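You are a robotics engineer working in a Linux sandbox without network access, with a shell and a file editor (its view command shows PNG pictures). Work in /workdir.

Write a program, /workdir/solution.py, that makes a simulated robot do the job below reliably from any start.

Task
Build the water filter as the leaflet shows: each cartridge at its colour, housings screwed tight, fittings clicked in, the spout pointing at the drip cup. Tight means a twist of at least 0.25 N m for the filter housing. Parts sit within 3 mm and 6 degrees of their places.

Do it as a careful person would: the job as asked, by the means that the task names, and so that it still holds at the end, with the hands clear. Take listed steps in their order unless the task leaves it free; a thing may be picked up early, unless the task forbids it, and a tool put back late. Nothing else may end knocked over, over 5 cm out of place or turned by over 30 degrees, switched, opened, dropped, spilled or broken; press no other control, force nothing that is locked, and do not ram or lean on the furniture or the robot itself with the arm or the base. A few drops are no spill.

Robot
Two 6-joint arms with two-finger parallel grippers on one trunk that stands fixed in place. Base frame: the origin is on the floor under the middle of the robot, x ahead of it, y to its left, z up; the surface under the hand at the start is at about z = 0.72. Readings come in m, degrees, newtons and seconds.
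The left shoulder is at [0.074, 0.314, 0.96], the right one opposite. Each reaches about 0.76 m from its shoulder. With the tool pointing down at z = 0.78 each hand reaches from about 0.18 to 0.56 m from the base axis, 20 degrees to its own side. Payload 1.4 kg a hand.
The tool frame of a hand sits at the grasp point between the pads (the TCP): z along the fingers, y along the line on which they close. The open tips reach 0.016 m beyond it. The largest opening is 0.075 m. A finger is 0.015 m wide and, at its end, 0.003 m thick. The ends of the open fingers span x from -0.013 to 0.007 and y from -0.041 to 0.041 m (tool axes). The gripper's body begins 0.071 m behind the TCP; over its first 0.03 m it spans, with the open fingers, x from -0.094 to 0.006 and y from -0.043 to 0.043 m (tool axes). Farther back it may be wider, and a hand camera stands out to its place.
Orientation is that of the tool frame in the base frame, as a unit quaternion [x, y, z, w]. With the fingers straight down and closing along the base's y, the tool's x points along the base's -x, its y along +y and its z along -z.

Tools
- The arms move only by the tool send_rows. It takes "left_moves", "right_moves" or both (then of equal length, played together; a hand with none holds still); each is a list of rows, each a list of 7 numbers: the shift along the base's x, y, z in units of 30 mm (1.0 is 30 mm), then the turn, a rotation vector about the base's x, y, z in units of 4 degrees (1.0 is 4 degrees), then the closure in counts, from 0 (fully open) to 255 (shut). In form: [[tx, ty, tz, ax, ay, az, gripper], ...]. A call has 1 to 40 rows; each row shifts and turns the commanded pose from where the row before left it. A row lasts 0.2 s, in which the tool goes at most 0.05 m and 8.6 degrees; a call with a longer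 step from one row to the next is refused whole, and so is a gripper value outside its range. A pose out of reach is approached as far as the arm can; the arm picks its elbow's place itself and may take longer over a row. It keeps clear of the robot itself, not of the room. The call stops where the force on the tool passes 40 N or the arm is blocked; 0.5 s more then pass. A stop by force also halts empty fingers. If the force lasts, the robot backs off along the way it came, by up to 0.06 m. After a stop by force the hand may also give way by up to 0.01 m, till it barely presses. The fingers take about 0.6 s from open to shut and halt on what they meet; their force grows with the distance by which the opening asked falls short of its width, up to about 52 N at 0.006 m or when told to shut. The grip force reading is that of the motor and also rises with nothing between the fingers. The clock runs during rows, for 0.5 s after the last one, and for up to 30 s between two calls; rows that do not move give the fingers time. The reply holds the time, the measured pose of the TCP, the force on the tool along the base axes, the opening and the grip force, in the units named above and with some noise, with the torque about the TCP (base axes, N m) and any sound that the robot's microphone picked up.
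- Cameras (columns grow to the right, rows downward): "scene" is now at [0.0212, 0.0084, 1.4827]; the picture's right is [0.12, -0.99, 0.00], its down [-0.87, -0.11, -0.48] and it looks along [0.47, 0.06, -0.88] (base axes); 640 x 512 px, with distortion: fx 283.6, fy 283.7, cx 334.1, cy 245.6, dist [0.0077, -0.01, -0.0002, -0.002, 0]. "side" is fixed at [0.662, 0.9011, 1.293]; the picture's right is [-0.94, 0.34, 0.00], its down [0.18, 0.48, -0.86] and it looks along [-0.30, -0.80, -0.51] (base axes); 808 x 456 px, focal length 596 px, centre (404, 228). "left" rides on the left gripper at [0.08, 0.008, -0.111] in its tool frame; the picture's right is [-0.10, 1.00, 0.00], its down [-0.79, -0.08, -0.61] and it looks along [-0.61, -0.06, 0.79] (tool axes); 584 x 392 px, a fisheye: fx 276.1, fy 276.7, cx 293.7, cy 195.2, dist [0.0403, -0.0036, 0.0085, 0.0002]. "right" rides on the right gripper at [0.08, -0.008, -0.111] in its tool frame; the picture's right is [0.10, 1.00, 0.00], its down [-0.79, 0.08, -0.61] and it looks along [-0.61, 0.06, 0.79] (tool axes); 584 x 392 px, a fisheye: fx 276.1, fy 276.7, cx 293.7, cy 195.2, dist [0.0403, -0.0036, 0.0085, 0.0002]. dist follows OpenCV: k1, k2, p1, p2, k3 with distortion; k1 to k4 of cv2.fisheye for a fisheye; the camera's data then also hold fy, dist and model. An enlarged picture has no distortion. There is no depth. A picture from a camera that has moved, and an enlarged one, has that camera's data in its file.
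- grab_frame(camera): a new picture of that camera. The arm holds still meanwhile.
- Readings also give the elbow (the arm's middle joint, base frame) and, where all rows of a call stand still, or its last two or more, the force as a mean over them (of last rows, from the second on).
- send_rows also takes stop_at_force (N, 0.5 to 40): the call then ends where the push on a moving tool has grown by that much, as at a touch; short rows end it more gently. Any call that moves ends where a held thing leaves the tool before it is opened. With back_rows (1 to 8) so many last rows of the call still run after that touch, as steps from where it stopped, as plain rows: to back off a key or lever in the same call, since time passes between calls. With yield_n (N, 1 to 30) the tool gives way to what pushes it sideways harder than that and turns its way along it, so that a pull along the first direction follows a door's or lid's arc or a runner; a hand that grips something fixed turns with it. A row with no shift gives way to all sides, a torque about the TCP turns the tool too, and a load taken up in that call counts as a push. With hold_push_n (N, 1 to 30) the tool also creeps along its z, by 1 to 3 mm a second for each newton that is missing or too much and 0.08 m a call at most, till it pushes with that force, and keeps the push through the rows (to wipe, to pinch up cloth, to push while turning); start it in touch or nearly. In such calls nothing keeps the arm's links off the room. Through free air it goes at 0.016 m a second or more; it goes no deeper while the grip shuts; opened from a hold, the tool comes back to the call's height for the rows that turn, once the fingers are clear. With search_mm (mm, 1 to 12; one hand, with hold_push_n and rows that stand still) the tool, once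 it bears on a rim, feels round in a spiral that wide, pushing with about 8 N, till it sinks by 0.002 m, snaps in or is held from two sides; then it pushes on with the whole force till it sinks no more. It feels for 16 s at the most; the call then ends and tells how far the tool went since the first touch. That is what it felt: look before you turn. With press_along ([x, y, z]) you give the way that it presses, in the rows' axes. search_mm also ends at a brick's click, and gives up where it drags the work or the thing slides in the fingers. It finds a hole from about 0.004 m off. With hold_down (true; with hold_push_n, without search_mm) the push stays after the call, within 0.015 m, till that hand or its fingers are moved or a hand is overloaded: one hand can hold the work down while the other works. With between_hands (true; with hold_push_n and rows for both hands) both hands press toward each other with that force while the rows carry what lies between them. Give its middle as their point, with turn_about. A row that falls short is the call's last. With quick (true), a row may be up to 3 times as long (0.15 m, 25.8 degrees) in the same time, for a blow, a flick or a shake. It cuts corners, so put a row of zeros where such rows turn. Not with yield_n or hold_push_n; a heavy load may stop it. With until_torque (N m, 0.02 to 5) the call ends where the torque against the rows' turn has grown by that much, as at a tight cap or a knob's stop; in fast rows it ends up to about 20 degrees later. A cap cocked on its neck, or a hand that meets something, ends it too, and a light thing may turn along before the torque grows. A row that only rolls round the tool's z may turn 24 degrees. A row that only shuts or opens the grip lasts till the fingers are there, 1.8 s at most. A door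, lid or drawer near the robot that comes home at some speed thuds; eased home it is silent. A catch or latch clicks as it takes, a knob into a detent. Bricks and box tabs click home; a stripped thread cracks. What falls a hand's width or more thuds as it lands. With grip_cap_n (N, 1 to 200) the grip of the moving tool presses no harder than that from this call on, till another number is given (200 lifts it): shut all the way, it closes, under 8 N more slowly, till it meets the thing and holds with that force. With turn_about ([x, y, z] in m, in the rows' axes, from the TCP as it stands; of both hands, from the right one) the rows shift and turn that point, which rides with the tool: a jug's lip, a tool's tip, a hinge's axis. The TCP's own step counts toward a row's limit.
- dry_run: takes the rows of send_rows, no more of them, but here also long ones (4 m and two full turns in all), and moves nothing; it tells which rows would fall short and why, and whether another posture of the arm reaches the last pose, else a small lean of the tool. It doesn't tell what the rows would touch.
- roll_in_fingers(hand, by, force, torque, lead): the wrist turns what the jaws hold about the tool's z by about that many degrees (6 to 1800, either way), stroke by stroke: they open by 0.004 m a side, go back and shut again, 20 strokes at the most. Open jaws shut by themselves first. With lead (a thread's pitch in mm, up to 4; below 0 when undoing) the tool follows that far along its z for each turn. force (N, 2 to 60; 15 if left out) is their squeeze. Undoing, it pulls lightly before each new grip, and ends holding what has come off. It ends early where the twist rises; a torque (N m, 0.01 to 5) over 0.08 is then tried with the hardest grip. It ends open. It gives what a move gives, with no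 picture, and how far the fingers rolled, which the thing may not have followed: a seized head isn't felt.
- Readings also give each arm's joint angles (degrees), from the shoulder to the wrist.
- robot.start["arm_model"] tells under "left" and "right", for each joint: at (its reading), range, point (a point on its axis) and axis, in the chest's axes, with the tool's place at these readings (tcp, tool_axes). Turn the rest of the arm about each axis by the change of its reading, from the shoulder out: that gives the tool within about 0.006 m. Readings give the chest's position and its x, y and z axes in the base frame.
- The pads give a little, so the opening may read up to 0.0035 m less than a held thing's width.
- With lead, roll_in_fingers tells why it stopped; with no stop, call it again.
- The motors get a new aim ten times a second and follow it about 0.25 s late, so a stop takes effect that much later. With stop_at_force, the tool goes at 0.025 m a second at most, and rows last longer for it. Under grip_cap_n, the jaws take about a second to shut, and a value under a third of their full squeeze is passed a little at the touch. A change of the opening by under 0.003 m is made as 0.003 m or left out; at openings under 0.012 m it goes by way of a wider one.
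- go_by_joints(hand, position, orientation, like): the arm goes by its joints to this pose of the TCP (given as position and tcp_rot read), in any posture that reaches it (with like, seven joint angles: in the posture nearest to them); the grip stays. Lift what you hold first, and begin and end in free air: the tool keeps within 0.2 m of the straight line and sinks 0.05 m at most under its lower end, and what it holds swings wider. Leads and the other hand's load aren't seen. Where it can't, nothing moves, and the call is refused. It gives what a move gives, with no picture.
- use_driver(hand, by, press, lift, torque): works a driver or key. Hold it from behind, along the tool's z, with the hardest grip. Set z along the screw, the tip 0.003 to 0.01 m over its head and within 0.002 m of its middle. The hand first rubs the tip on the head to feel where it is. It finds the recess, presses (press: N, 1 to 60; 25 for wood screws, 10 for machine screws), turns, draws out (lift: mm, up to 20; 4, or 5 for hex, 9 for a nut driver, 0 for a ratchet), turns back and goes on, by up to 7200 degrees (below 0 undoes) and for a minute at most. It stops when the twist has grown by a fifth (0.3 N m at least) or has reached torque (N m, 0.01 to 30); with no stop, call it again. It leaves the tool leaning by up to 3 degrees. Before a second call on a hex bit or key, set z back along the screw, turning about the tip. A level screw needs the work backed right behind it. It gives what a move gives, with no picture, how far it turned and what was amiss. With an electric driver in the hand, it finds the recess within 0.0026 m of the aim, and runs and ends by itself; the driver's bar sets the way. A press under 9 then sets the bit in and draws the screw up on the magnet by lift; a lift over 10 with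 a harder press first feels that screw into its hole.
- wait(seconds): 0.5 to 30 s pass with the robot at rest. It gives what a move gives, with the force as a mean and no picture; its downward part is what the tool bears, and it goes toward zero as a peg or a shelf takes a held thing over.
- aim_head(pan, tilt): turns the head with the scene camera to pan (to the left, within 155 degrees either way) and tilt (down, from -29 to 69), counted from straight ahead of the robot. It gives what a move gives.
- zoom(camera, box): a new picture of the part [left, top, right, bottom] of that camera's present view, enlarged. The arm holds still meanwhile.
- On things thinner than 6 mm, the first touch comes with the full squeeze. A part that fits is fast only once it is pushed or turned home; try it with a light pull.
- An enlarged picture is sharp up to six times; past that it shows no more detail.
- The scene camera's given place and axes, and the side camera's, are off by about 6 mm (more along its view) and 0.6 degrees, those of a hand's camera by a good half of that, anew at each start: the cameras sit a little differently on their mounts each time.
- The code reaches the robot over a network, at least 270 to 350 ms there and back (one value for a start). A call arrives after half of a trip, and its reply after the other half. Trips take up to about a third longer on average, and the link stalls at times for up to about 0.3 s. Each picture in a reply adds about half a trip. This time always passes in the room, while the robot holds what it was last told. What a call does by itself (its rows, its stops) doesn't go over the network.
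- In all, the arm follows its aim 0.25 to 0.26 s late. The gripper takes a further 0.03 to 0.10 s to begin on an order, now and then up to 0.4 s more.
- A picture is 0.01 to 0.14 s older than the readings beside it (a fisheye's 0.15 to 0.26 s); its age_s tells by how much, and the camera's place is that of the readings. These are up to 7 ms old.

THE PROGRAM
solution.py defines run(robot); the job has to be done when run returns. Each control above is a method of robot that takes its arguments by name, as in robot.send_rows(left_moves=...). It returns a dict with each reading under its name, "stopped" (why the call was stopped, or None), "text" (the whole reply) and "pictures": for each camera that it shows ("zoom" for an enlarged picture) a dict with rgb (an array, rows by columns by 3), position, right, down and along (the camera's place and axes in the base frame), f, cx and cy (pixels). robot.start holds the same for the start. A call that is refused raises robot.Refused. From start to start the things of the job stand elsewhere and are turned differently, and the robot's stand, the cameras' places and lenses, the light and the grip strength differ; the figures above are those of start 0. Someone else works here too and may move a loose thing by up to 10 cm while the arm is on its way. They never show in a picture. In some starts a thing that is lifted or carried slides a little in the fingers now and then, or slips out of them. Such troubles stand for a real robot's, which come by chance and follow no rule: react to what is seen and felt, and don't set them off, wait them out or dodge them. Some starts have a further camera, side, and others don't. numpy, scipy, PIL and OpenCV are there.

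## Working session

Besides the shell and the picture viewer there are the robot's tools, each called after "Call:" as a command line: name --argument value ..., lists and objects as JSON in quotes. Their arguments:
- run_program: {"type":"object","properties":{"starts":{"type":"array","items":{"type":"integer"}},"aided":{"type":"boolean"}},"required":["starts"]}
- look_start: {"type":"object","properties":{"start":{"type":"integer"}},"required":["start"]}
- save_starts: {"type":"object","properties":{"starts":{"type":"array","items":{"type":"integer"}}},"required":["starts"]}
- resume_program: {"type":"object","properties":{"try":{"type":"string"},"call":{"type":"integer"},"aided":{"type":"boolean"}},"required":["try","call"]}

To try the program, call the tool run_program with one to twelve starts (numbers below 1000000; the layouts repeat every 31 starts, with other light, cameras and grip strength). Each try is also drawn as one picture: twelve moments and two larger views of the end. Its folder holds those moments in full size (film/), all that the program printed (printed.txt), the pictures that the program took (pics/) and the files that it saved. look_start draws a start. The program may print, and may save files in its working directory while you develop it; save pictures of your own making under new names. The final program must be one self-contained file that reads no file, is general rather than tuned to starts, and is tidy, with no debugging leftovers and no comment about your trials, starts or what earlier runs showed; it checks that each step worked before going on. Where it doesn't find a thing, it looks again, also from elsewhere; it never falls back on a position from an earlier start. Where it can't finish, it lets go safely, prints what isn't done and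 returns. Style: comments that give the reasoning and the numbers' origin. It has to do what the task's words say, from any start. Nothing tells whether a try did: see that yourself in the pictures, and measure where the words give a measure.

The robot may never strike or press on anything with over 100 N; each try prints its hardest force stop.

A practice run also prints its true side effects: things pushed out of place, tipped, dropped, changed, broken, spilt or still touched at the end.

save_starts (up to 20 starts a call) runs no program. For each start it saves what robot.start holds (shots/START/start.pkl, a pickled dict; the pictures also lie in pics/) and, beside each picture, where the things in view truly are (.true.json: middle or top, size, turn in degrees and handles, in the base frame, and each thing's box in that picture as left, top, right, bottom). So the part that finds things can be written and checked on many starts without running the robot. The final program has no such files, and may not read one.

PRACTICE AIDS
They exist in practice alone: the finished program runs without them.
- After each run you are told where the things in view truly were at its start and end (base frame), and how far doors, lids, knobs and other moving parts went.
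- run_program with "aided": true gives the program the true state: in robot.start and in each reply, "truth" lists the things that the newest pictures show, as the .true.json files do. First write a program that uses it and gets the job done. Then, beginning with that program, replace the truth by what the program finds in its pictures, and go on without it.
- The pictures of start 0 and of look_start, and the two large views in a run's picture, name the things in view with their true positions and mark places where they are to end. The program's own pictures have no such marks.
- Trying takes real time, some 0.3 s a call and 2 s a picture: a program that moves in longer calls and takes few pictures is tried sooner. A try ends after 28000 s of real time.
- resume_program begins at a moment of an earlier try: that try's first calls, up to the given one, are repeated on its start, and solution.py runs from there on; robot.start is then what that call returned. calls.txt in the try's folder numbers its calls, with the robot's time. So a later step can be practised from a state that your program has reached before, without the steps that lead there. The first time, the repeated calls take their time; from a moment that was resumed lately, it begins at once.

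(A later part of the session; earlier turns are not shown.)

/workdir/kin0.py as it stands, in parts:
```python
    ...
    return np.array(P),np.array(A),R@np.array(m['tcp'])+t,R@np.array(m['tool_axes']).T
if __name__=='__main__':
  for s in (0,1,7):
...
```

```bash
mkdir -p /workdir/dev; cd /workdir; cat > dev/k.py <<'E'
import numpy as np
from scipy.spatial.transform import Rotation as Rot
np.set_printoptions(precision=4,suppress=True,linewidth=200)
SIDE={'left':1.0,'right':-1.0}
def rot(v): return Rot.from_rotvec(v).as_matrix()
def Rx(a): return rot([a,0,0])
def Ry(a): return rot([0,a,0])
def Rz(a): return rot([0,0,a])
def pose(R,p):
    T=np.eye(4);T[:3,:3]=R;T[:3,3]=p;return T
TOOL=np.array([[0,0,1.],[0,1,0],[-1,0,0]])
LO=np.radians([-148,-88,-74,-88,-88,-118]);HI=np.radians([148,118,85,88,88,118])
def joints(hand,q):
    s=SIDE[hand]
    return np.radians([-s*q[0],q[1],q[3]-90,q[4],s*(q[5]-90),-s*q[6]])
def chain(hand,a):
    p=np.array([0.06,0.3*SIDE[hand],0.96]);R=np.eye(3);P=[];A=[]
    for k,(ax,off) in enumerate(((2,(0.02,0,0)),(1,(0,0,0.264)),(1,(0.245,0,0.06)),(1,(0.074,0,0)),(2,(0,0,0)),(0,(0.1663,0,-0.044)))):
        P.append(p);A.append(R[:,ax]);R=R@rot(np.eye(3)[ax]*a[k]);p=p+R@off
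    return pose(R@TOOL,p),np.array(P),np.array(A)
def fk(hand,a): return chain(hand,a)[0]
def ik(hand,T):
    R=T[:3,:3]@TOOL.T
    W=T[:3,3]-R@[0.1663,0,-0.044]-[0.06,0.3*SIDE[hand],0.96]
    a0=np.arctan2(W[1],W[0]);M=Rz(-a0)@R
    a4=np.arcsin(np.clip(M[1,0],-1,1));pitch=np.arctan2(-M[2,0],M[0,0]);a5=np.arctan2(-M[1,2],M[1,1])
    r=np.hypot(W[0],W[1])-0.02-0.074*np.cos(pitch);z=W[2]+0.074*np.sin(pitch)
    d=np.hypot(r,z);L1=0.264;L2=np.hypot(.245,.06);b=np.arctan2(.06,.245)
    if d>L1+L2 or d<0.05: return None
    a1=np.arctan2(r,z)-np.arccos((d*d+L1*L1-L2*L2)/(2*d*L1))
    bend=np.arccos((d*d-L1*L1-L2*L2)/(2*L1*L2))
    a2=bend-np.pi/2+b
    return np.array([a0,a1,a2,pitch-a1-a2,a4,a5])
def ok(a,m=0): return a is not None and np.all(a>LO+np.radians(m)) and np.all(a<HI-np.radians(m))
def tool(head,tilt,roll=0):
    "heading about z, tilt outward from straight down, roll about tool z (deg)"
    return Rz(np.radians(head))@Ry(np.radians(90-tilt))@TOOL@Rz(np.radians(roll))
def read(r,hand): return pose(Rot.from_quat(r[hand+'_tcp_rot']).as_matrix(),r[hand+'_position'])
class Arm:
    def __init__(s,robot,hand,r=None):
        s.robot=robot;s.hand=hand;r=r or robot.start;s.cmd=read(r,hand);s.g=0;s.r=r
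    def rows(s,Ts,g=None):
        out=[];c=s.cmd
        for T in Ts:
            out.append([*((T[:3,3]-c[:3,3])/.03),*(np.degrees(Rot.from_matrix(T[:3,:3]@c[:3,:3].T).as_rotvec())/4),s.g]);c=T
        return [[float(x) for x in r] for r in out]
    def send(s,Ts,**kw):
        for i in range(0,len(Ts),40):
            r=s.robot.send_rows(**{s.hand+'_moves':s.rows(Ts[i:i+40])},**kw);s.cmd=Ts[i:i+40][-1];s.r=r
            if r['stopped']:
                print('STOP',r['stopped']);s.cmd=read(r,s.hand);break
        return r
    def line(s,T,step=0.03,ang=6,**kw):
        d=T[:3,3]-s.cmd[:3,3];w=Rot.from_matrix(T[:3,:3]@s.cmd[:3,:3].T).as_rotvec()
        n=max(1,int(np.ceil(max(np.linalg.norm(d)/step,np.degrees(np.linalg.norm(w))/ang))))
        return s.send([pose(rot(w*k/n)@s.cmd[:3,:3],s.cmd[:3,3]+d*k/n) for k in range(1,n+1)],**kw)
    def joint(s,T,step=0.03,ang=6,**kw):
        a=ik(s.hand,s.cmd);b=ik(s.hand,T)
        assert ok(b),(b,T)
        for n in range(1,200):
            Ts=[fk(s.hand,a+(b-a)*k/n) for k in range(1,n+1)]
            rr=np.array(s.rows(Ts))
            if np.linalg.norm(rr[:,:3],axis=1).max()*.03<step and np.linalg.norm(rr[:,3:6],axis=1).max()*4<ang: break
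        return s.send(Ts,**kw)
    def grip(s,g,n=3,**kw):
        s.g=g;return s.send([s.cmd]*n,**kw)
def project(p,X):
    import cv2
    X=np.atleast_2d(X)-p['position'];c=X@np.array([p['right'],p['down'],p['along']]).T
    x=c[:,:2]/c[:,2:]
    if p.get('model')=='fisheye':
        r=np.linalg.norm(c[:,:2],axis=1);th=np.arctan2(r,c[:,2]);k=p['dist']
        x=c[:,:2]*(th*(1+k[0]*th**2+k[1]*th**4+k[2]*th**6+k[3]*th**8)/np.maximum(r,1e-12))[:,None]
    elif p.get('model')=='radial':
        k1,k2,p1,p2,k3=p['dist'];r2=(x**2).sum(1);u,v=x.T;g=1+k1*r2+k2*r2**2+k3*r2**3
        x=np.stack([u*g+2*p1*u*v+p2*(r2+2*u*u),v*g+p1*(r2+2*v*v)+2*p2*u*v],1)
    return x*[p['f'],p.get('fy',p['f'])]+[p['cx'],p['cy']]
E
cat > /tmp/t.py <<'E'
import sys;sys.path.insert(0,'/workdir/dev')
from k import *
import pickle
d=pickle.load(open('/workdir/shots/0/start.pkl','rb'))
for h in SIDE:
    a=joints(h,d[h+'_joint angles']);print(fk(h,a)-read(d,h));print(np.degrees(a),np.degrees(ik(h,read(d,h))))
for z in (0.73,0.8,0.85,0.9,0.95,1.0,1.05):
    print(z,[ (t,[ (min(rs),max(rs)) if rs else None for rs in [[round(r,2) for r in np.arange(0.05,0.8,0.01).tolist() if ok(ik('left',pose(tool(0,t),[0.06+r,0.3,z])),2)]]][0]) for t in (-45,-30,-15,0,15,30,45,60,75,90)])
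E
python3 /tmp/t.py
```

```text
[[ 0.     -0.0014 -0.001  -0.0002]
 [-0.0015 -0.      0.0016  0.0004]
 [ 0.001   0.0017  0.      0.0002]
 [ 0.      0.      0.      0.    ]]
[46.   3.8  9.9 76.5  1.  45.8] [45.9713  3.787   9.9423 76.4996  0.8951 45.8549]
[[ 0.      0.0008  0.0008 -0.    ]
 [ 0.0008 -0.      0.0007  0.0001]
 [-0.0008  0.0007  0.     -0.    ]
 [ 0.      0.      0.      0.    ]]
[47.9 24.4 -8.3 73.2 -0.2 47.6] [47.8876 24.4451 -8.3646 73.2797 -0.1926 47.5428]
0.73 [(-45, (0.05, 0.28)), (-30, (0.05, 0.35)), (-15, (0.05, 0.43)), (0, (0.07, 0.49)), (15, (0.14, 0.55)), (30, (0.2, 0.61)), (45, (0.25, 0.67)), (60, (0.36, 0.71)), (75, (0.49, 0.74)), (90, (0.6, 0.74))]
0.8 [(-45, (0.05, 0.25)), (-30, (0.05, 0.33)), (-15, (0.05, 0.41)), (0, (0.05, 0.48)), (15, (0.09, 0.54)), (30, (0.17, 0.61)), (45, (0.25, 0.67)), (60, (0.3, 0.72)), (75, (0.43, 0.75)), (90, (0.58, 0.76))]
0.85 [(-45, (0.05, 0.22)), (-30, (0.05, 0.3)), (-15, (0.05, 0.39)), (0, (0.05, 0.47)), (15, (0.05, 0.53)), (30, (0.07, 0.6)), (45, (0.19, 0.66)), (60, (0.29, 0.71)), (75, (0.35, 0.75)), (90, (0.54, 0.77))]
0.9 [(-45, (0.05, 0.16)), (-30, (0.05, 0.25)), (-15, (0.05, 0.35)), (0, (0.05, 0.44)), (15, (0.05, 0.52)), (30, (0.05, 0.58)), (45, (0.12, 0.65)), (60, (0.19, 0.71)), (75, (0.33, 0.75)), (90, (0.48, 0.77))]
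0.95 [(-45, None), (-30, (0.09, 0.11)), (-15, (0.05, 0.28)), (0, (0.05, 0.41)), (15, (0.05, 0.49)), (30, (0.05, 0.56)), (45, (0.09, 0.63)), (60, (0.16, 0.7)), (75, (0.22, 0.74)), (90, (0.35, 0.77))]
1.0 [(-45, None), (-30, None), (-15, None), (0, (0.11, 0.33)), (15, (0.08, 0.46)), (30, (0.06, 0.54)), (45, (0.09, 0.61)), (60, (0.13, 0.68)), (75, (0.2, 0.73)), (90, (0.31, 0.76))]
1.05 [(-45, None), (-30, None), (-15, None), (0, None), (15, (0.14, 0.4)), (30, (0.09, 0.5)), (45, (0.09, 0.58)), (60, (0.13, 0.65)), (75, (0.16, 0.71)), (90, (0.23, 0.75))]
```

```bash
cd /workdir; cat > solution.py <<'E'
import sys,os,time,pickle
sys.path.insert(0,'/workdir/dev')
from k import *
def zoomat(robot,cam,p,X,k=6):
    u=project(p,X)[0];h,w=p['rgb'].shape[:2];a,b=w/k/2,h/k/2
    u=np.clip(u,[a,b],[w-a,h-b])
    return robot.zoom(camera=cam,box=[float(u[0]-a),float(u[1]-b),float(u[0]+a),float(u[1]+b)])
def run(robot):
    print(os.getcwd(),time.time(),os.cpu_count())
    t0=time.time()
    L=Arm(robot,'left');R=Arm(robot,'right');P=robot.start['pictures']
    r=R.joint(pose(tool(20,20),[0.25,-0.22,1.02]));print(r['text'],list(r['pictures']),time.time()-t0)
    print(R.cmd)
    for X in ([.5,-.22,.76],[.27,-.14,.73],[.32,.07,.73],[.28,.41,.73],[.62,-.2,.73],[.4,.3,.78]):
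        zoomat(robot,'scene',P['scene'],X);print(time.time()-t0)
    for X in ([.43,-.22,.79],[.32,.07,.73],[.28,.41,.73],[.62,-.2,.73],[.355,.361,.785],[.578,.317,.777],[.663,.407,.748],[.5,.15,.76],[.45,.0,.76]):
        zoomat(robot,'side',P['side'],X);print(time.time()-t0)
    for roll in (0,-70,20):
        r=L.joint(pose(tool(-20,0,roll),[0.36,0.40,0.93]));print(time.time()-t0)
        print(L.cmd[:3,3],r['left_position'],r['left_tcp_rot'],r['left_joint angles'],np.degrees(ik('left',L.cmd)))
        zoomat(robot,'side',P['side'],[.36,.4,1.03],1.5)
    r=robot.zoom(camera='left',box=[0,0,584,392]);print(r['text'],{k:v for k,v in r['pictures']['zoom'].items() if k!='rgb'})
    r=robot.zoom(camera='left',box=[146,50,438,246]);print(r['text'],{k:v for k,v in r['pictures']['zoom'].items() if k!='rgb'})
    r=robot.zoom(camera='left',box=[0,50,146,148]);print(r['text'],{k:v for k,v in r['pictures']['zoom'].items() if k!='rgb'})
    r=robot.grab_frame(camera='left');print(r['text'],{k:v for k,v in r['pictures']['left'].items() if k!='rgb'})
    print(time.time()-t0)
E
```

```text
(no output)
```

Call:
run_program --starts '[0]'

```text
start 0: the program ran to its end; ended at 22 s after 26 calls; force stops 0; side effects: none; picture: runs/005_start0/film.png
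truly, at the start (base frame, m): water filter base middle [0.483, 0.079, 0.75], turned -94.0 degrees; seal ring middle [0.312, 0.158, 0.734], turned -81.0 degrees; sediment cartridge middle [0.304, 0.233, 0.777], turned 176.0 degrees; spacer disc middle [0.322, -0.364, 0.725], turned -51.0 degrees; seal ring middle [0.326, 0.071, 0.734], turned -81.0 degrees; carbon cartridge middle [0.484, 0.269, 0.777], turned -87.0 degrees; spacer disc middle [0.408, -0.328, 0.725], turned 30.0 degrees; seal ring middle [0.339, -0.015, 0.734], turned -81.0 degrees; ceramic cartridge middle [0.578, 0.317, 0.777], turned 89.0 degrees; spacer disc middle [0.502, -0.12, 0.725], turned 43.0 degrees; drip cup middle [0.264, -0.138, 0.73], turned -113.0 degrees; drip grid middle [0.282, 0.417, 0.733], turned 81.0 degrees; filter housing middle [0.355, 0.361, 0.785], turned -84.0 degrees; filter housing middle [0.463, 0.343, 0.785], turned -71.0 degrees; filter housing middle [0.663, 0.407, 0.748], turned -4.0 degrees; inlet nipple middle [0.606, -0.161, 0.73], turned 82.0 degrees
truly, at the end (base frame, m): water filter base middle [0.483, 0.079, 0.75], turned -94.0 degrees; seal ring middle [0.312, 0.158, 0.734], turned -81.0 degrees; sediment cartridge middle [0.304, 0.233, 0.777], turned 176.0 degrees; spacer disc middle [0.322, -0.364, 0.725], turned -51.0 degrees; seal ring middle [0.326, 0.071, 0.734], turned -81.0 degrees; carbon cartridge middle [0.484, 0.269, 0.777], turned -87.0 degrees; spacer disc middle [0.408, -0.328, 0.725], turned 30.0 degrees; seal ring middle [0.339, -0.015, 0.734], turned -81.0 degrees; ceramic cartridge middle [0.578, 0.317, 0.777], turned 89.0 degrees; spacer disc middle [0.502, -0.12, 0.725], turned 43.0 degrees; drip cup middle [0.264, -0.138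, 0.73], turned -113.0 degrees; drip grid middle [0.282, 0.417, 0.733], turned 81.0 degrees; filter housing middle [0.355, 0.361, 0.785], turned -84.0 degrees; filter housing middle [0.463, 0.343, 0.785], turned -71.0 degrees; filter housing middle [0.663, 0.407, 0.748], turned -4.0 degrees; inlet nipple middle [0.606, -0.161, 0.73], turned 82.0 degrees
075
right_finger_force: 0.0
right_joint angles: [23.7, -22.0, 0.0, 112.8, 69.8, 91.1, 3.7]
right_elbow: [-0.0121, -0.3322, 1.2051]
right joints allow a turn about the tool's z of: [120.0, -130.0]
chest position: [-0.0, 0.0, 0.96]
chest axes: [[1.0, 0.0, 0.0], [0.0, 1.0, 0.0], [0.0, 0.0, 1.0]]
head pan, tilt: [7.2, 61.5] [] 1.0229158401489258
[[-0.883  -0.342   0.3214  0.25  ]
 [-0.3214  0.9397  0.117  -0.22  ]
 [-0.342  -0.     -0.9397  1.02  ]
 [ 0.      0.      0.      1.    ]]
1.8647544384002686
2.5543339252471924
3.257068634033203
3.9320685863494873
4.59510064125061
5.293105363845825
6.082441806793213
6.687026739120483
7.310410737991333
7.86490797996521
8.443703413009644
9.110661029815674
9.804476737976074
10.465405464172363
11.053120613098145
12.310404062271118
[0.36 0.4  0.93] [0.3545, 0.4004, 0.9301] [0.174, 0.985, 0.002, -0.005] [-14.1, 17.6, 0.0, 95.8, 67.1, 90.4, -34.1] [13.9753 18.2724  4.7022 67.0254 -0.     33.9753]
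14.431957721710205
[0.36 0.4  0.93] [0.3583, 0.3983, 0.9312] [-0.419, 0.908, 0.002, 0.0] [-21.9, 18.4, 0.0, 94.2, 67.4, 90.2, 27.6] [ 22.1605  18.8607   3.9153  67.224   -0.     -27.8395]
16.702697038650513
[0.36 0.4  0.93] [0.36, 0.4015, 0.9273] [0.336, 0.942, -0.003, -0.006] [-12.4, 16.9, 0.0, 97.2, 66.6, 90.1, -51.6] [12.129  16.0197  7.6597 66.3206 -0.     52.129 ]
0.49 times; it has an f, cx and cy of its own {'position': array([0.304 , 0.4581, 1.0401]), 'right': array([ 0.7056,  0.7086, -0.008 ]), 'down': array([ 0.5675, -0.5583,  0.6051]), 'along': array([ 0.4244, -0.4314, -0.7961]), 'f': 136.2, 'cx': 291.8, 'cy': 291.8, 'age_s': 0.195}
1.67 times; it has an f, cx and cy of its own {'position': array([0.304 , 0.4581, 1.0401]), 'right': array([ 0.7057,  0.7086, -0.008 ]), 'down': array([ 0.5675, -0.5583,  0.6051]), 'along': array([ 0.4243, -0.4315, -0.7961]), 'f': 460.3, 'cx': 296.0, 'cy': 390.3, 'age_s': 0.176}
1.69 times; it has an f, cx and cy of its own {'position': array([0.304 , 0.458 , 1.0401]), 'right': array([ 0.7057,  0.7085, -0.0079]), 'down': array([ 0.5674, -0.5584,  0.6051]), 'along': array([ 0.4243, -0.4315, -0.7961]), 'f': 467.3, 'cx': 859.6, 'cy': 547.9, 'age_s': 0.194}
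taken {'position': array([0.304 , 0.458 , 1.0401]), 'right': array([ 0.7058,  0.7085, -0.0079]), 'down': array([ 0.5674, -0.5584,  0.6052]), 'along': array([ 0.4243, -0.4315, -0.7961]), 'f': 276.1, 'cx': 293.7, 'cy': 195.2, 'fy': 276.7, 'dist': array([ 0.0403, -0.0036,  0.0085,  0.0002]), 'model': 'fisheye', 'age_s': 0.199}
21.908053159713745
```

```bash
cd /workdir; ls runs; cat runs/*5_start0/printed.txt | cut -c1-330; cat runs/*5_start0/calls.txt | tr '\n' ';'
```

```text
002_start1
004_start0
005_start0
/workdir/runs/005_start0 1798127235.2840164 2
time_s: 2.5
left_position: [0.2149, 0.5092, 0.9839]
left_tcp_rot: [-0.001, 1.0, 0.004, -0.008]
left_force: [0.6, 0.5, 0.3]
left_ft_torque: [-0.03, 0.0, 0.04]
left_opening: 0.075
left_finger_force: 0.0
left_joint angles: [-45.9, 3.8, 0.0, 100.0, 76.5, 91.0, -45.8]
left_elbow: [0.0861, 0.3269, 1.2228]
right_position: [0.248, -0.218, 1.0204]
right_tcp_rot: [-0.17, 0.971, 0.031, 0.167]
right_force: [1.8, 2.5, 1.0]
right_ft_torque: [0.06, 0.08, -0.07]
right_opening: 0.075
right_finger_force: 0.0
right_joint angles: [23.7, -22.0, 0.0, 112.8, 69.8, 91.1, 3.7]
right_elbow: [-0.0121, -0.3322, 1.2051]
right joints allow a turn about the tool's z of: [120.0, -130.0]
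chest position: [-0.0, 0.0, 0.96]
chest axes: [[1.0, 0.0, 0.0], [0.0, 1.0, 0.0], [0.0, 0.0, 1.0]]
head pan, tilt: [7.2, 61.5] [] 1.0229158401489258
[[-0.883  -0.342   0.3214  0.25  ]
 [-0.3214  0.9397  0.117  -0.22  ]
 [-0.342  -0.     -0.9397  1.02  ]
 [ 0.      0.      0.      1.    ]]
1.8647544384002686
2.5543339252471924
3.257068634033203
3.9320685863494873
4.59510064125061
5.293105363845825
6.082441806793213
6.687026739120483
7.310410737991333
7.86490797996521
8.443703413009644
9.110661029815674
9.804476737976074
10.465405464172363
11.053120613098145
12.310404062271118
[0.36 0.4  0.93] [0.3545, 0.4004, 0.9301] [0.174, 0.985, 0.002, -0.005] [-14.1, 17.6, 0.0, 95.8, 67.1, 90.4, -34.1] [13.9753 18.2724  4.7022 67.0254 -0.     33.9753]
14.431957721710205
[0.36 0.4  0.93] [0.3583, 0.3983, 0.9312] [-0.419, 0.908, 0.002, 0.0] [-21.9, 18.4, 0.0, 94.2, 67.4, 90.2, 27.6] [ 22.1605  18.8607   3.9153  67.224   -0.     -27.8395]
16.702697038650513
[0.36 0.4  0.93] [0.36, 0.4015, 0.9273] [0.336, 0.942, -0.003, -0.006] [-12.4, 16.9, 0.0, 97.2, 66.6, 90.1, -51.6] [12.129  16.0197  7.6597 66.3206 -0.     52.129 ]
0.49 times; it has an f, cx and cy of its own {'position': array([0.304 , 0.4581, 1.0401]), 'right': array([ 0.7056,  0.7086, -0.008 ]), 'down': array([ 0.5675, -0.5583,  0.6051]), 'along': array([ 0.4244, -0.4314, -0.7961]), 'f': 136.2, 'cx': 291.8, 'cy': 291.8, 'age_s': 0.195}
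1.67 times; it has an f, cx and cy of its own {'position': array([0.304 , 0.4581, 1.0401]), 'right': array([ 0.7057,  0.7086, -0.008 ]), 'down': array([ 0.5675, -0.5583,  0.6051]), 'along': array([ 0.4243, -0.4315, -0.7961]), 'f': 460.3, 'cx': 296.0, 'cy': 390.3, 'age_s': 0.176}
1.69 times; it has an f, cx and cy of its own {'position': array([0.304 , 0.458 , 1.0401]), 'right': array([ 0.7057,  0.7085, -0.0079]), 'down': array([ 0.5674, -0.5584,  0.6051]), 'along': array([ 0.4243, -0.4315, -0.7961]), 'f': 467.3, 'cx': 859.6, 'cy': 547.9, 'age_s': 0.194}
taken {'position': array([0.304 , 0.458 , 1.0401]), 'right': array([ 0.7058,  0.7085, -0.0079]), 'down': array([ 0.5674, -0.5584,  0.6052]), 'along': array([ 0.4243, -0.4315, -0.7961]), 'f': 276.1, 'cx': 293.7, 'cy': 195.2, 'fy': 276.7, 'dist': array([ 0.0403, -0.0036,  0.0085,  0.0002]), 'model': 'fisheye', 'age_s': 0.199}
21.908053159713745
1 2.5 s send_rows;2 2.8 s zoom;3 3.4 s zoom;4 3.8 s zoom;5 4.3 s zoom;6 4.8 s zoom;7 5.2 s zoom;8 5.7 s zoom;9 6.1 s zoom;10 6.6 s zoom;11 7.1 s zoom;12 7.5 s zoom;13 8.0 s zoom;14 8.5 s zoom;15 8.9 s zoom;16 9.4 s zoom;17 11.8 s send_rows;18 12.1 s zoom;19 15.5 s send_rows;20 15.8 s zoom;21 20.0 s send_rows;22 20.3 s zoom;23 20.8 s zoom;24 21.2 s zoom;25 21.7 s zoom;26 22.1 s grab_frame;
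```

```bash
cd /workdir; cat > dev/sheet.py <<'E'
import sys,cv2,numpy as np,glob
def sheet(files,out,cols=3,w=640,label=True):
    ims=[]
    for f in files:
        im=cv2.imread(f) if isinstance(f,str) else f
        im=cv2.resize(im,(w,int(round(im.shape[0]*w/im.shape[1]))),interpolation=cv2.INTER_AREA if im.shape[1]>w else cv2.INTER_CUBIC)
        if isinstance(f,str) and label: cv2.putText(im,f.split('/')[-1][:-4],(5,18),0,.55,(0,255,255),1)
        ims.append(im)
    rows=[]
    for i in range(0,len(ims),cols):
        r=ims[i:i+cols];h=max(x.shape[0] for x in r)
        r=[np.vstack([x,np.zeros((h-x.shape[0],w,3),np.uint8)]) for x in r]+[np.zeros((h,w,3),np.uint8)]*(cols-len(r))
        rows.append(np.hstack(r))
    cv2.imwrite(out,np.vstack(rows))
if __name__=='__main__':
    run=glob.glob(f'/workdir/runs/{int(sys.argv[1]):03d}_*')[0] if sys.argv[1].isdigit() else '/workdir/runs/'+sys.argv[1]
    fs=[]
    for a in sys.argv[4:]:
        lo,hi=(a.split('-')*2)[:2] if '-' not in a else a.split('-')
        for n in range(int(lo),int(hi)+1): fs+=sorted(glob.glob(f'{run}/pics/{n:03d}_*.png'))
    sheet(fs,'/workdir/pics/s.png',int(sys.argv[2]),int(sys.argv[3]))
E
python3 dev/sheet.py 5 3 640 2-7; cp pics/s.png pics/s1.png; python3 dev/sheet.py 5 3 660 8-16; cp pics/s.png pics/s2.png;  python3 dev/sheet.py 5 3 660 17-26; ls runs/005_start0/pics | head -70 | tr '\n' ' '
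```

```text
000_left.json 000_left.png 000_right.json 000_right.png 000_scene.json 000_scene.png 000_side.json 000_side.png 002_zoom.json 002_zoom.png 003_zoom.json 003_zoom.png 004_zoom.json 004_zoom.png 005_zoom.json 005_zoom.png 006_zoom.json 006_zoom.png 007_zoom.json 007_zoom.png 009_zoom.json 009_zoom.png 010_zoom.json 010_zoom.png 011_zoom.json 011_zoom.png 012_zoom.json 012_zoom.png 013_zoom.json 013_zoom.png 014_zoom.json 014_zoom.png 015_zoom.json 015_zoom.png 016_zoom.json 016_zoom.png 017_zoom.json 017_zoom.png 020_zoom.json 020_zoom.png 022_zoom.json 022_zoom.png 025_zoom.json 025_zoom.png 026_zoom.json 026_zoom.png 027_zoom.json 027_zoom.png 028_zoom.json 028_zoom.png 029_left.json 029_left.png 
```

View /workdir/pics/s1.png

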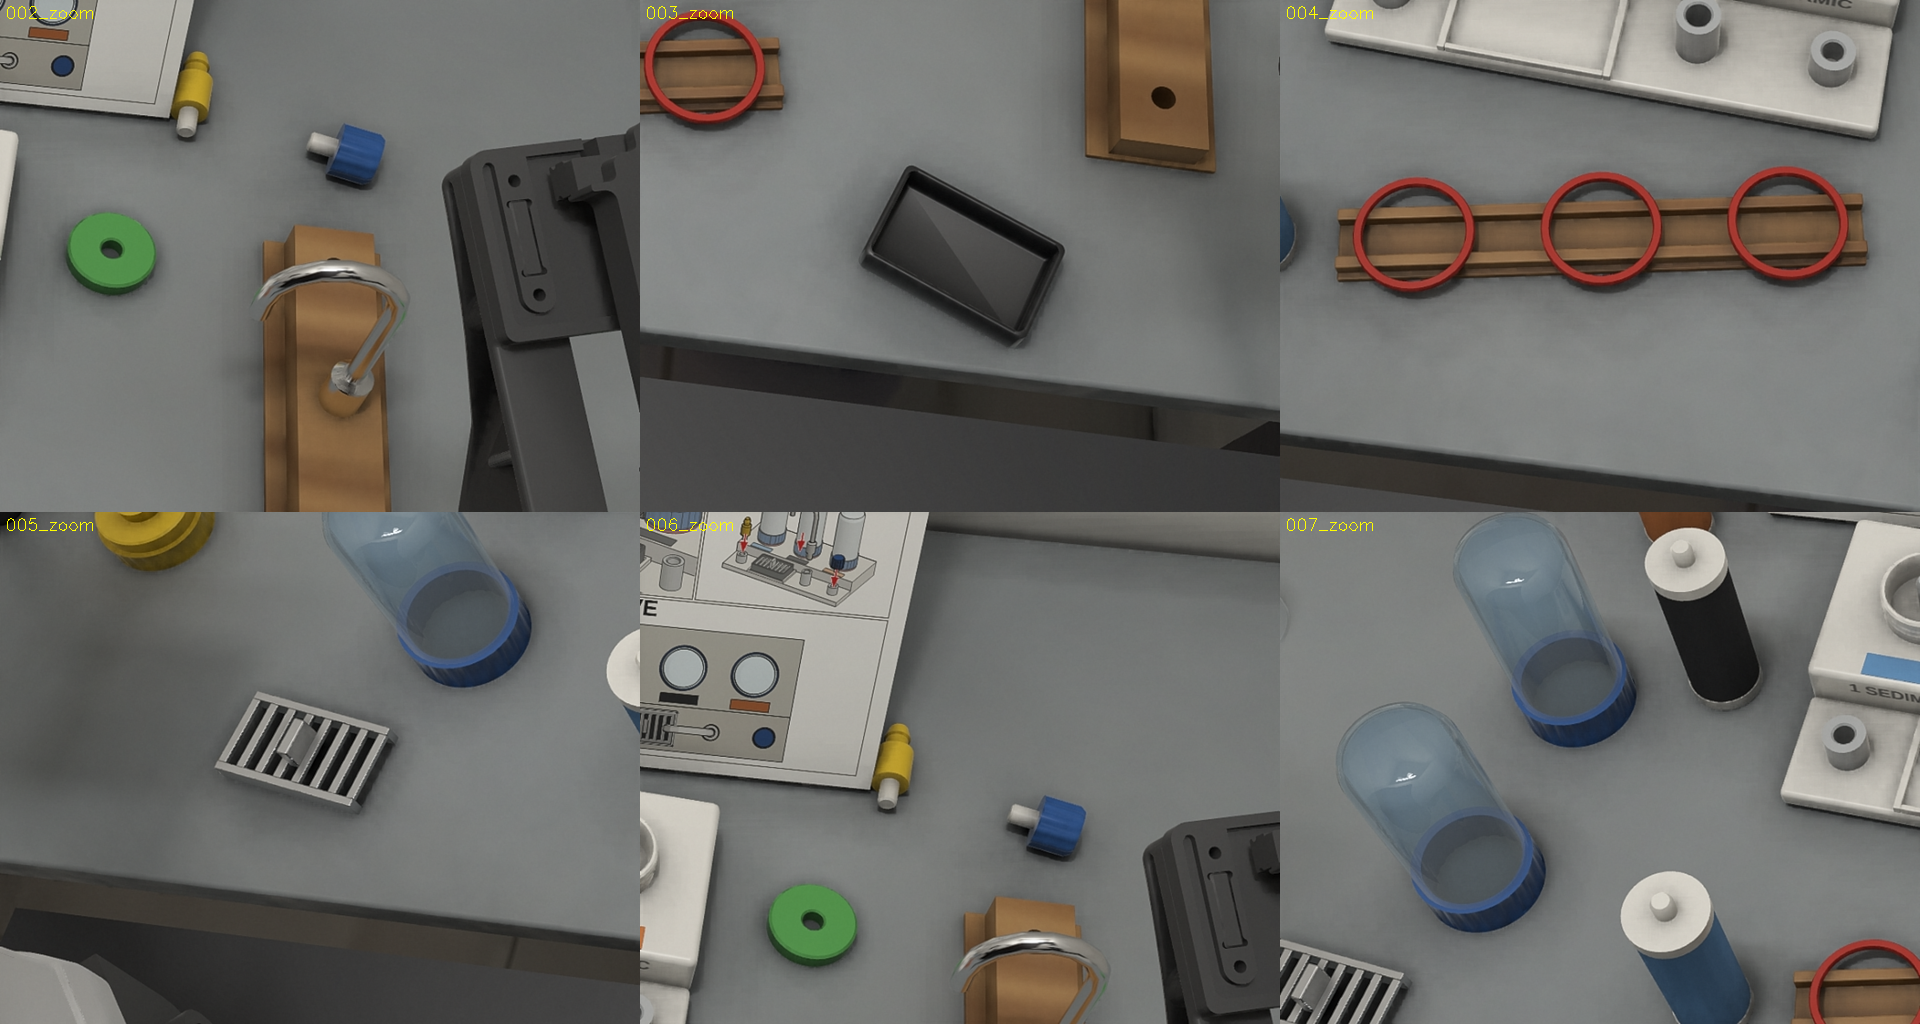

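View /workdir/pics/s2.png

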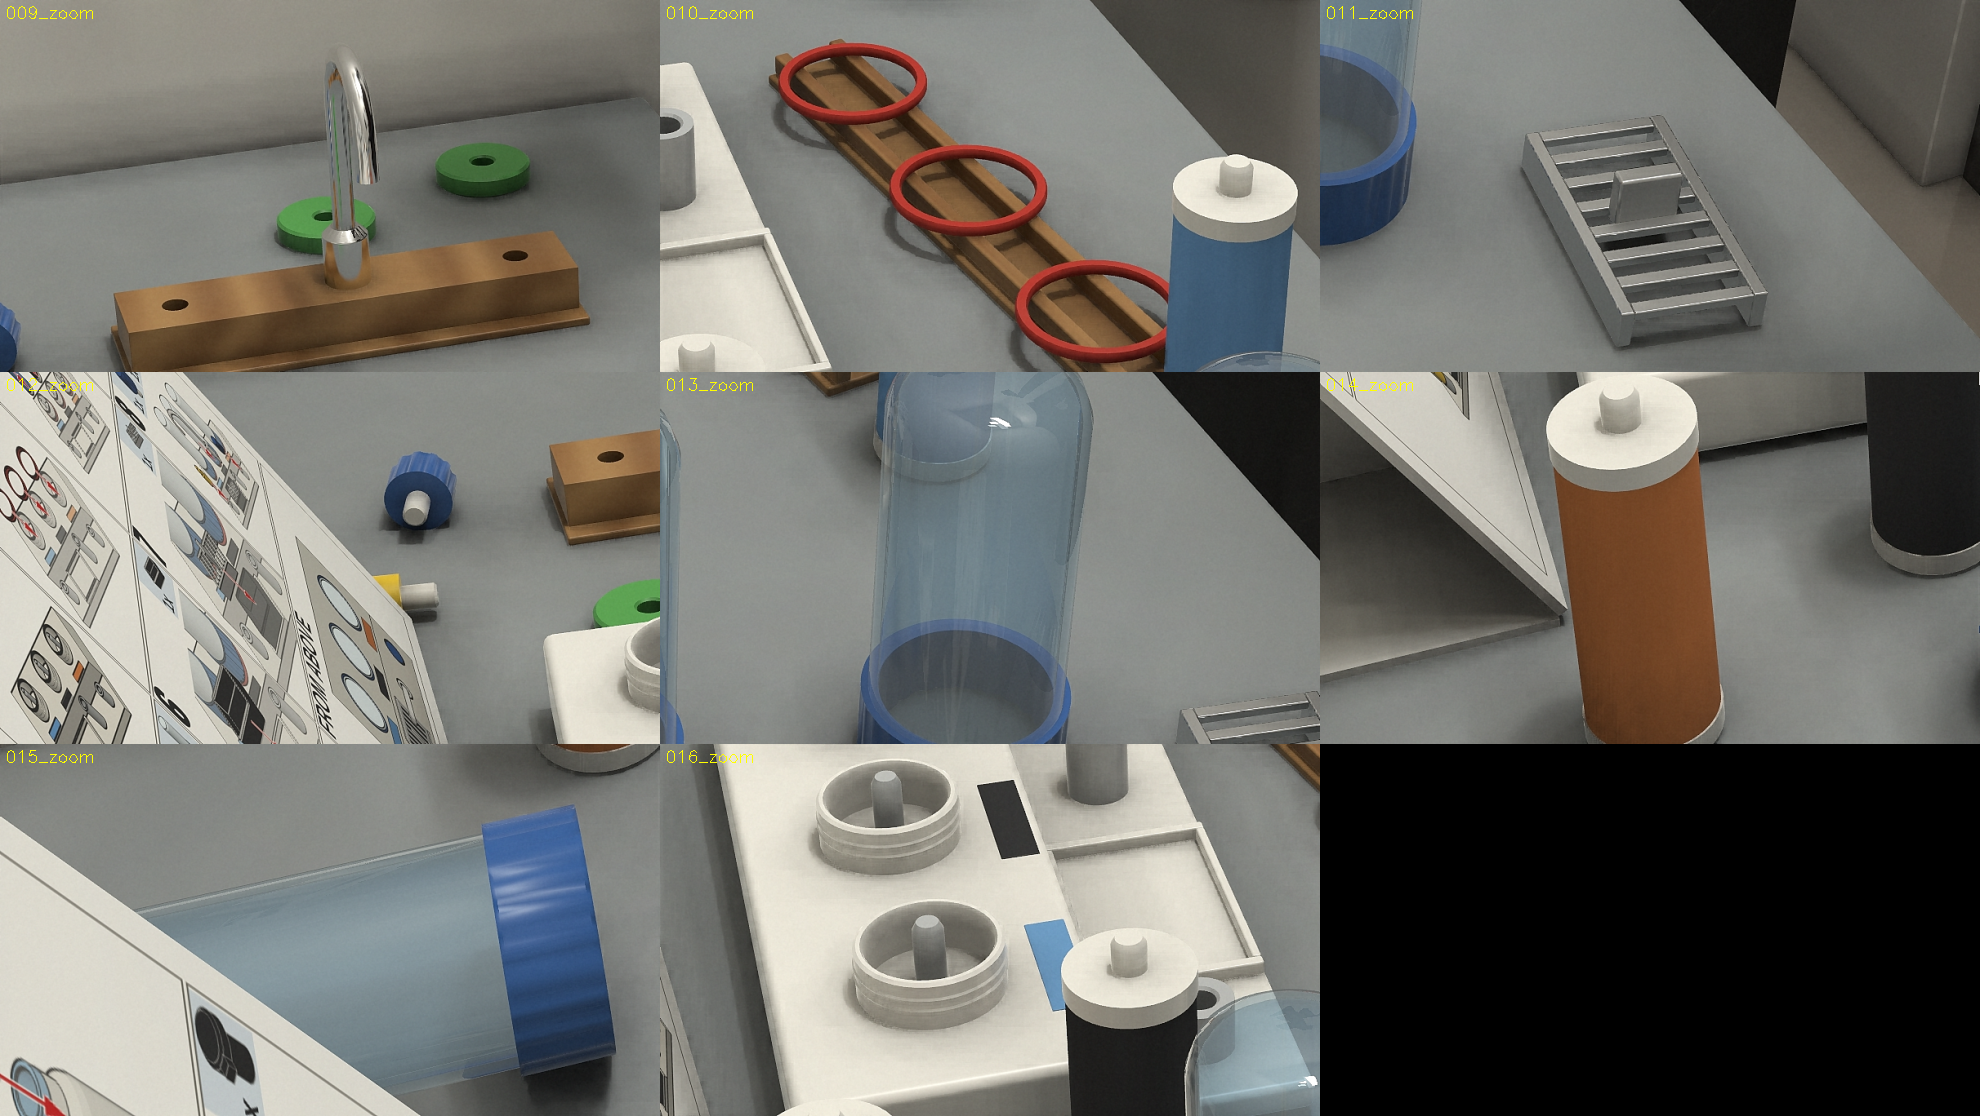

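View /workdir/pics/s.png

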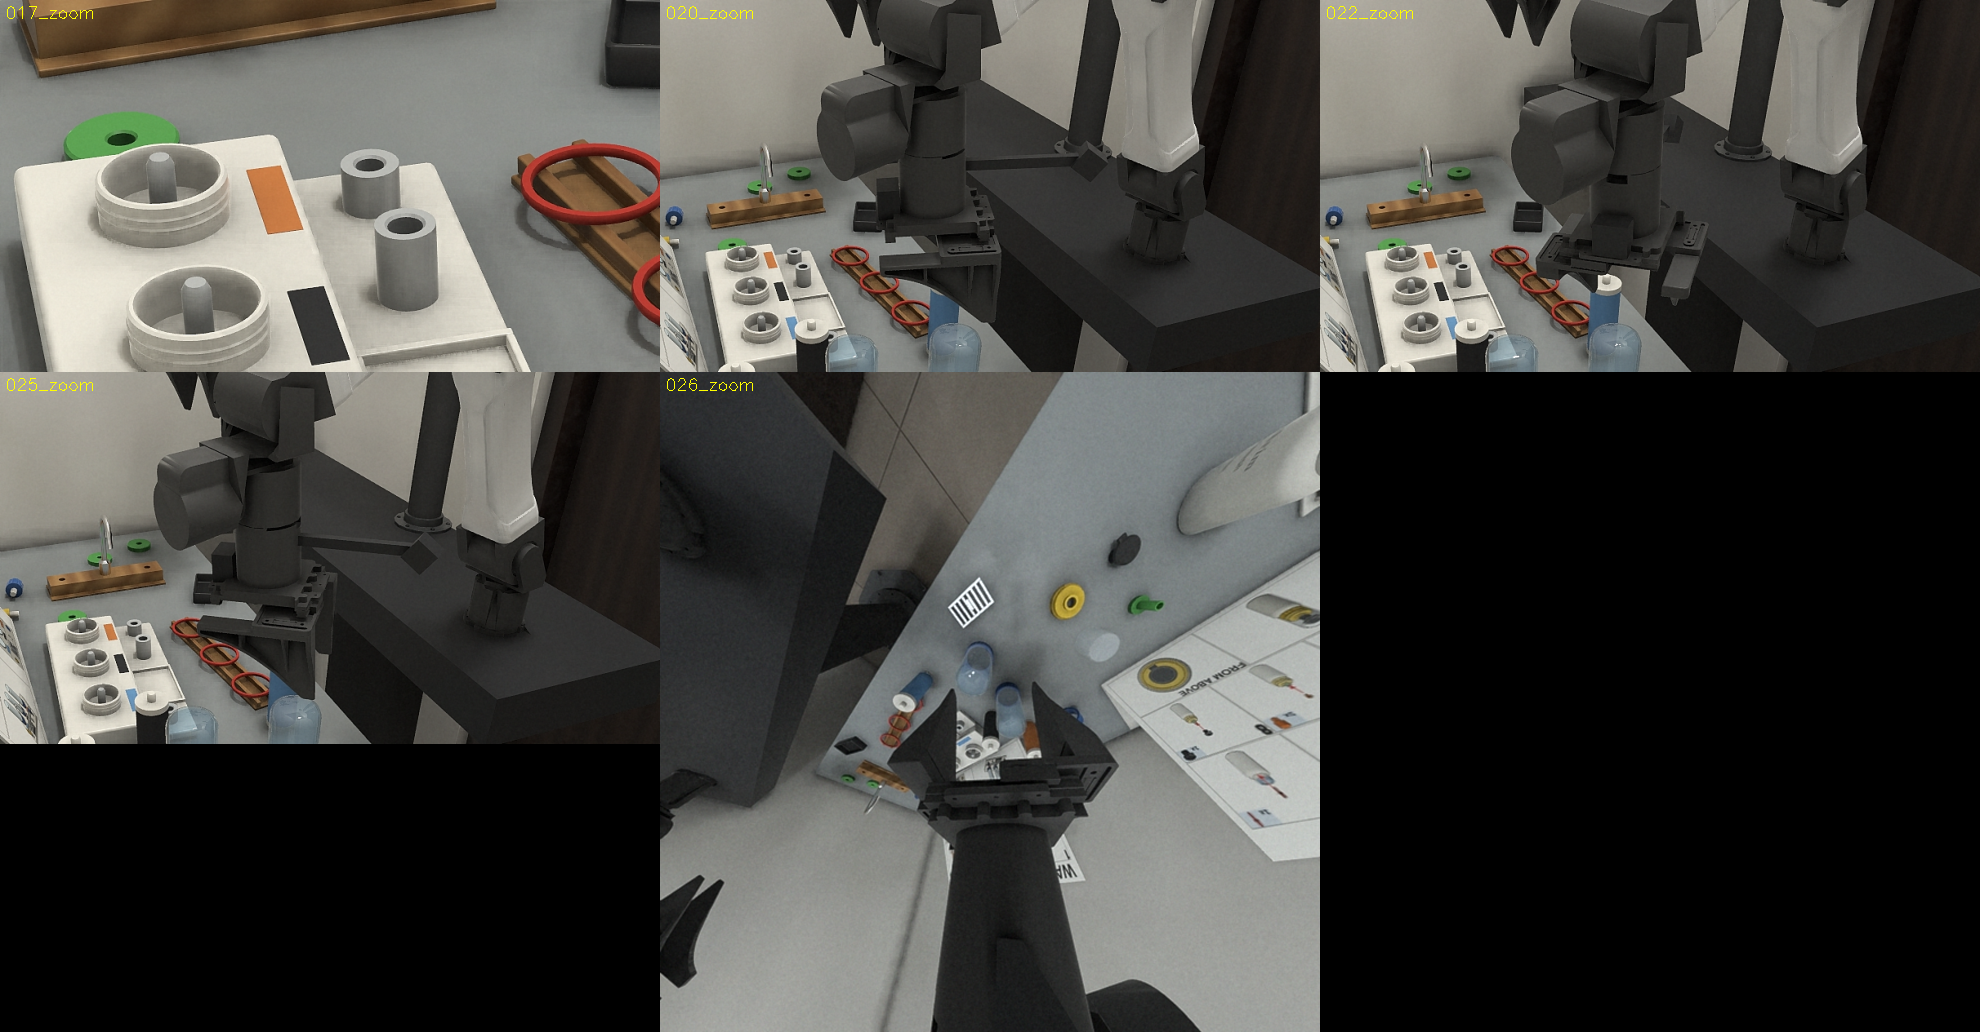

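```bash
cd /workdir; cat >> dev/k.py <<'E'
import pickle,os
class Log:
    "wraps robot; saves every picture with the last readings"
    def __init__(s,robot):
        s.robot=robot;s.start=robot.start;s.last={k:v for k,v in robot.start.items() if k!='pictures'};s.n=0;s.Refused=robot.Refused;s.moves=[]
    def send_rows(s,**kw):
        r=s.robot.send_rows(**kw);s.last={k:v for k,v in r.items() if k!='pictures'};return r
    def __getattr__(s,a): return getattr(s.robot,a)
    def shot(s,cam,X,half,tag='',**extra):
        "zoom on world point X with half-width (m)"
        if cam in SIDE:
            p=dict(s.start['pictures'][cam]);T=read(s.last,cam)@s.mount(cam)
            p.update(position=T[:3,3],right=T[:3,0],down=T[:3,1],along=T[:3,2])
        else: p=s.start['pictures'][cam]
        u=project(p,X)[0];h,w=p['rgb'].shape[:2];a=p['f']*np.arctan(half/np.linalg.norm(np.array(X)-p['position']))
        b=a if cam in SIDE else a*h/w
        a=min(a,w/2);b=min(b,h/2);u=np.clip(u,[a,b],[w-a,h-b])
        r=s.robot.zoom(camera=cam,box=[float(u[0]-a),float(u[1]-b),float(u[0]+a),float(u[1]+b)])
        z=r['pictures']['zoom'];s.n+=1
        pickle.dump(dict(pic=z,r=s.last,cam=cam,tag=tag,truth=r.get('truth'),**extra),open(f'shot{s.n:03d}.pkl','wb'))
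        return z
    def mount(s,cam):
        p=s.start['pictures'][cam]
        return np.linalg.inv(read(s.start,cam))@pose(np.array([p['right'],p['down'],p['along']]).T,p['position'])
E
cat > solution.py <<'E'
import sys,os,time,pickle
sys.path.insert(0,'/workdir/dev')
from k import *
def run(robot):
    robot=Log(robot)
    B=np.array([t['centre'] for t in robot.start['truth'] if 'base' in t['name']][0])
    A={h:Arm(robot,h) for h in SIDE}
    park={h:pose(tool(-20*s,20),[0.25,0.24*s,1.02]) for h,s in SIDE.items()}
    for h in SIDE: A[h].joint(park[h])
    for cam in ('scene','side'):
        robot.shot(cam,B,0.19,'base')
    rng=np.random.default_rng(int(B[0]*1000))
    for h,s in SIDE.items():
        n=0
        while n<22:
            p=B+[rng.uniform(-.2,.02),rng.uniform(-.08,.15)*s,rng.uniform(.16,.26)]
            hd=np.degrees(np.arctan2(p[1]-.3*s,p[0]-.06))
            R=tool(hd+rng.uniform(-35,35),rng.uniform(-5,50),rng.uniform(-30,30))
            T=pose(R,p);a=ik(h,T)
            if not ok(a,4): continue
            C=T@robot.mount(h);c=C[:3,:3].T@(B-C[:3,3])
            if abs(c[0]/c[2])>0.45 or not -0.65<c[1]/c[2]<-0.2: continue
            if C[2,3]<0.94: continue
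            r=A[h].joint(T);r=A[h].send([T]*2);n+=1
            robot.shot(h,B,0.15,'base',cmd=T)
        A[h].joint(park[h])
E
```

```text
(no output)
```

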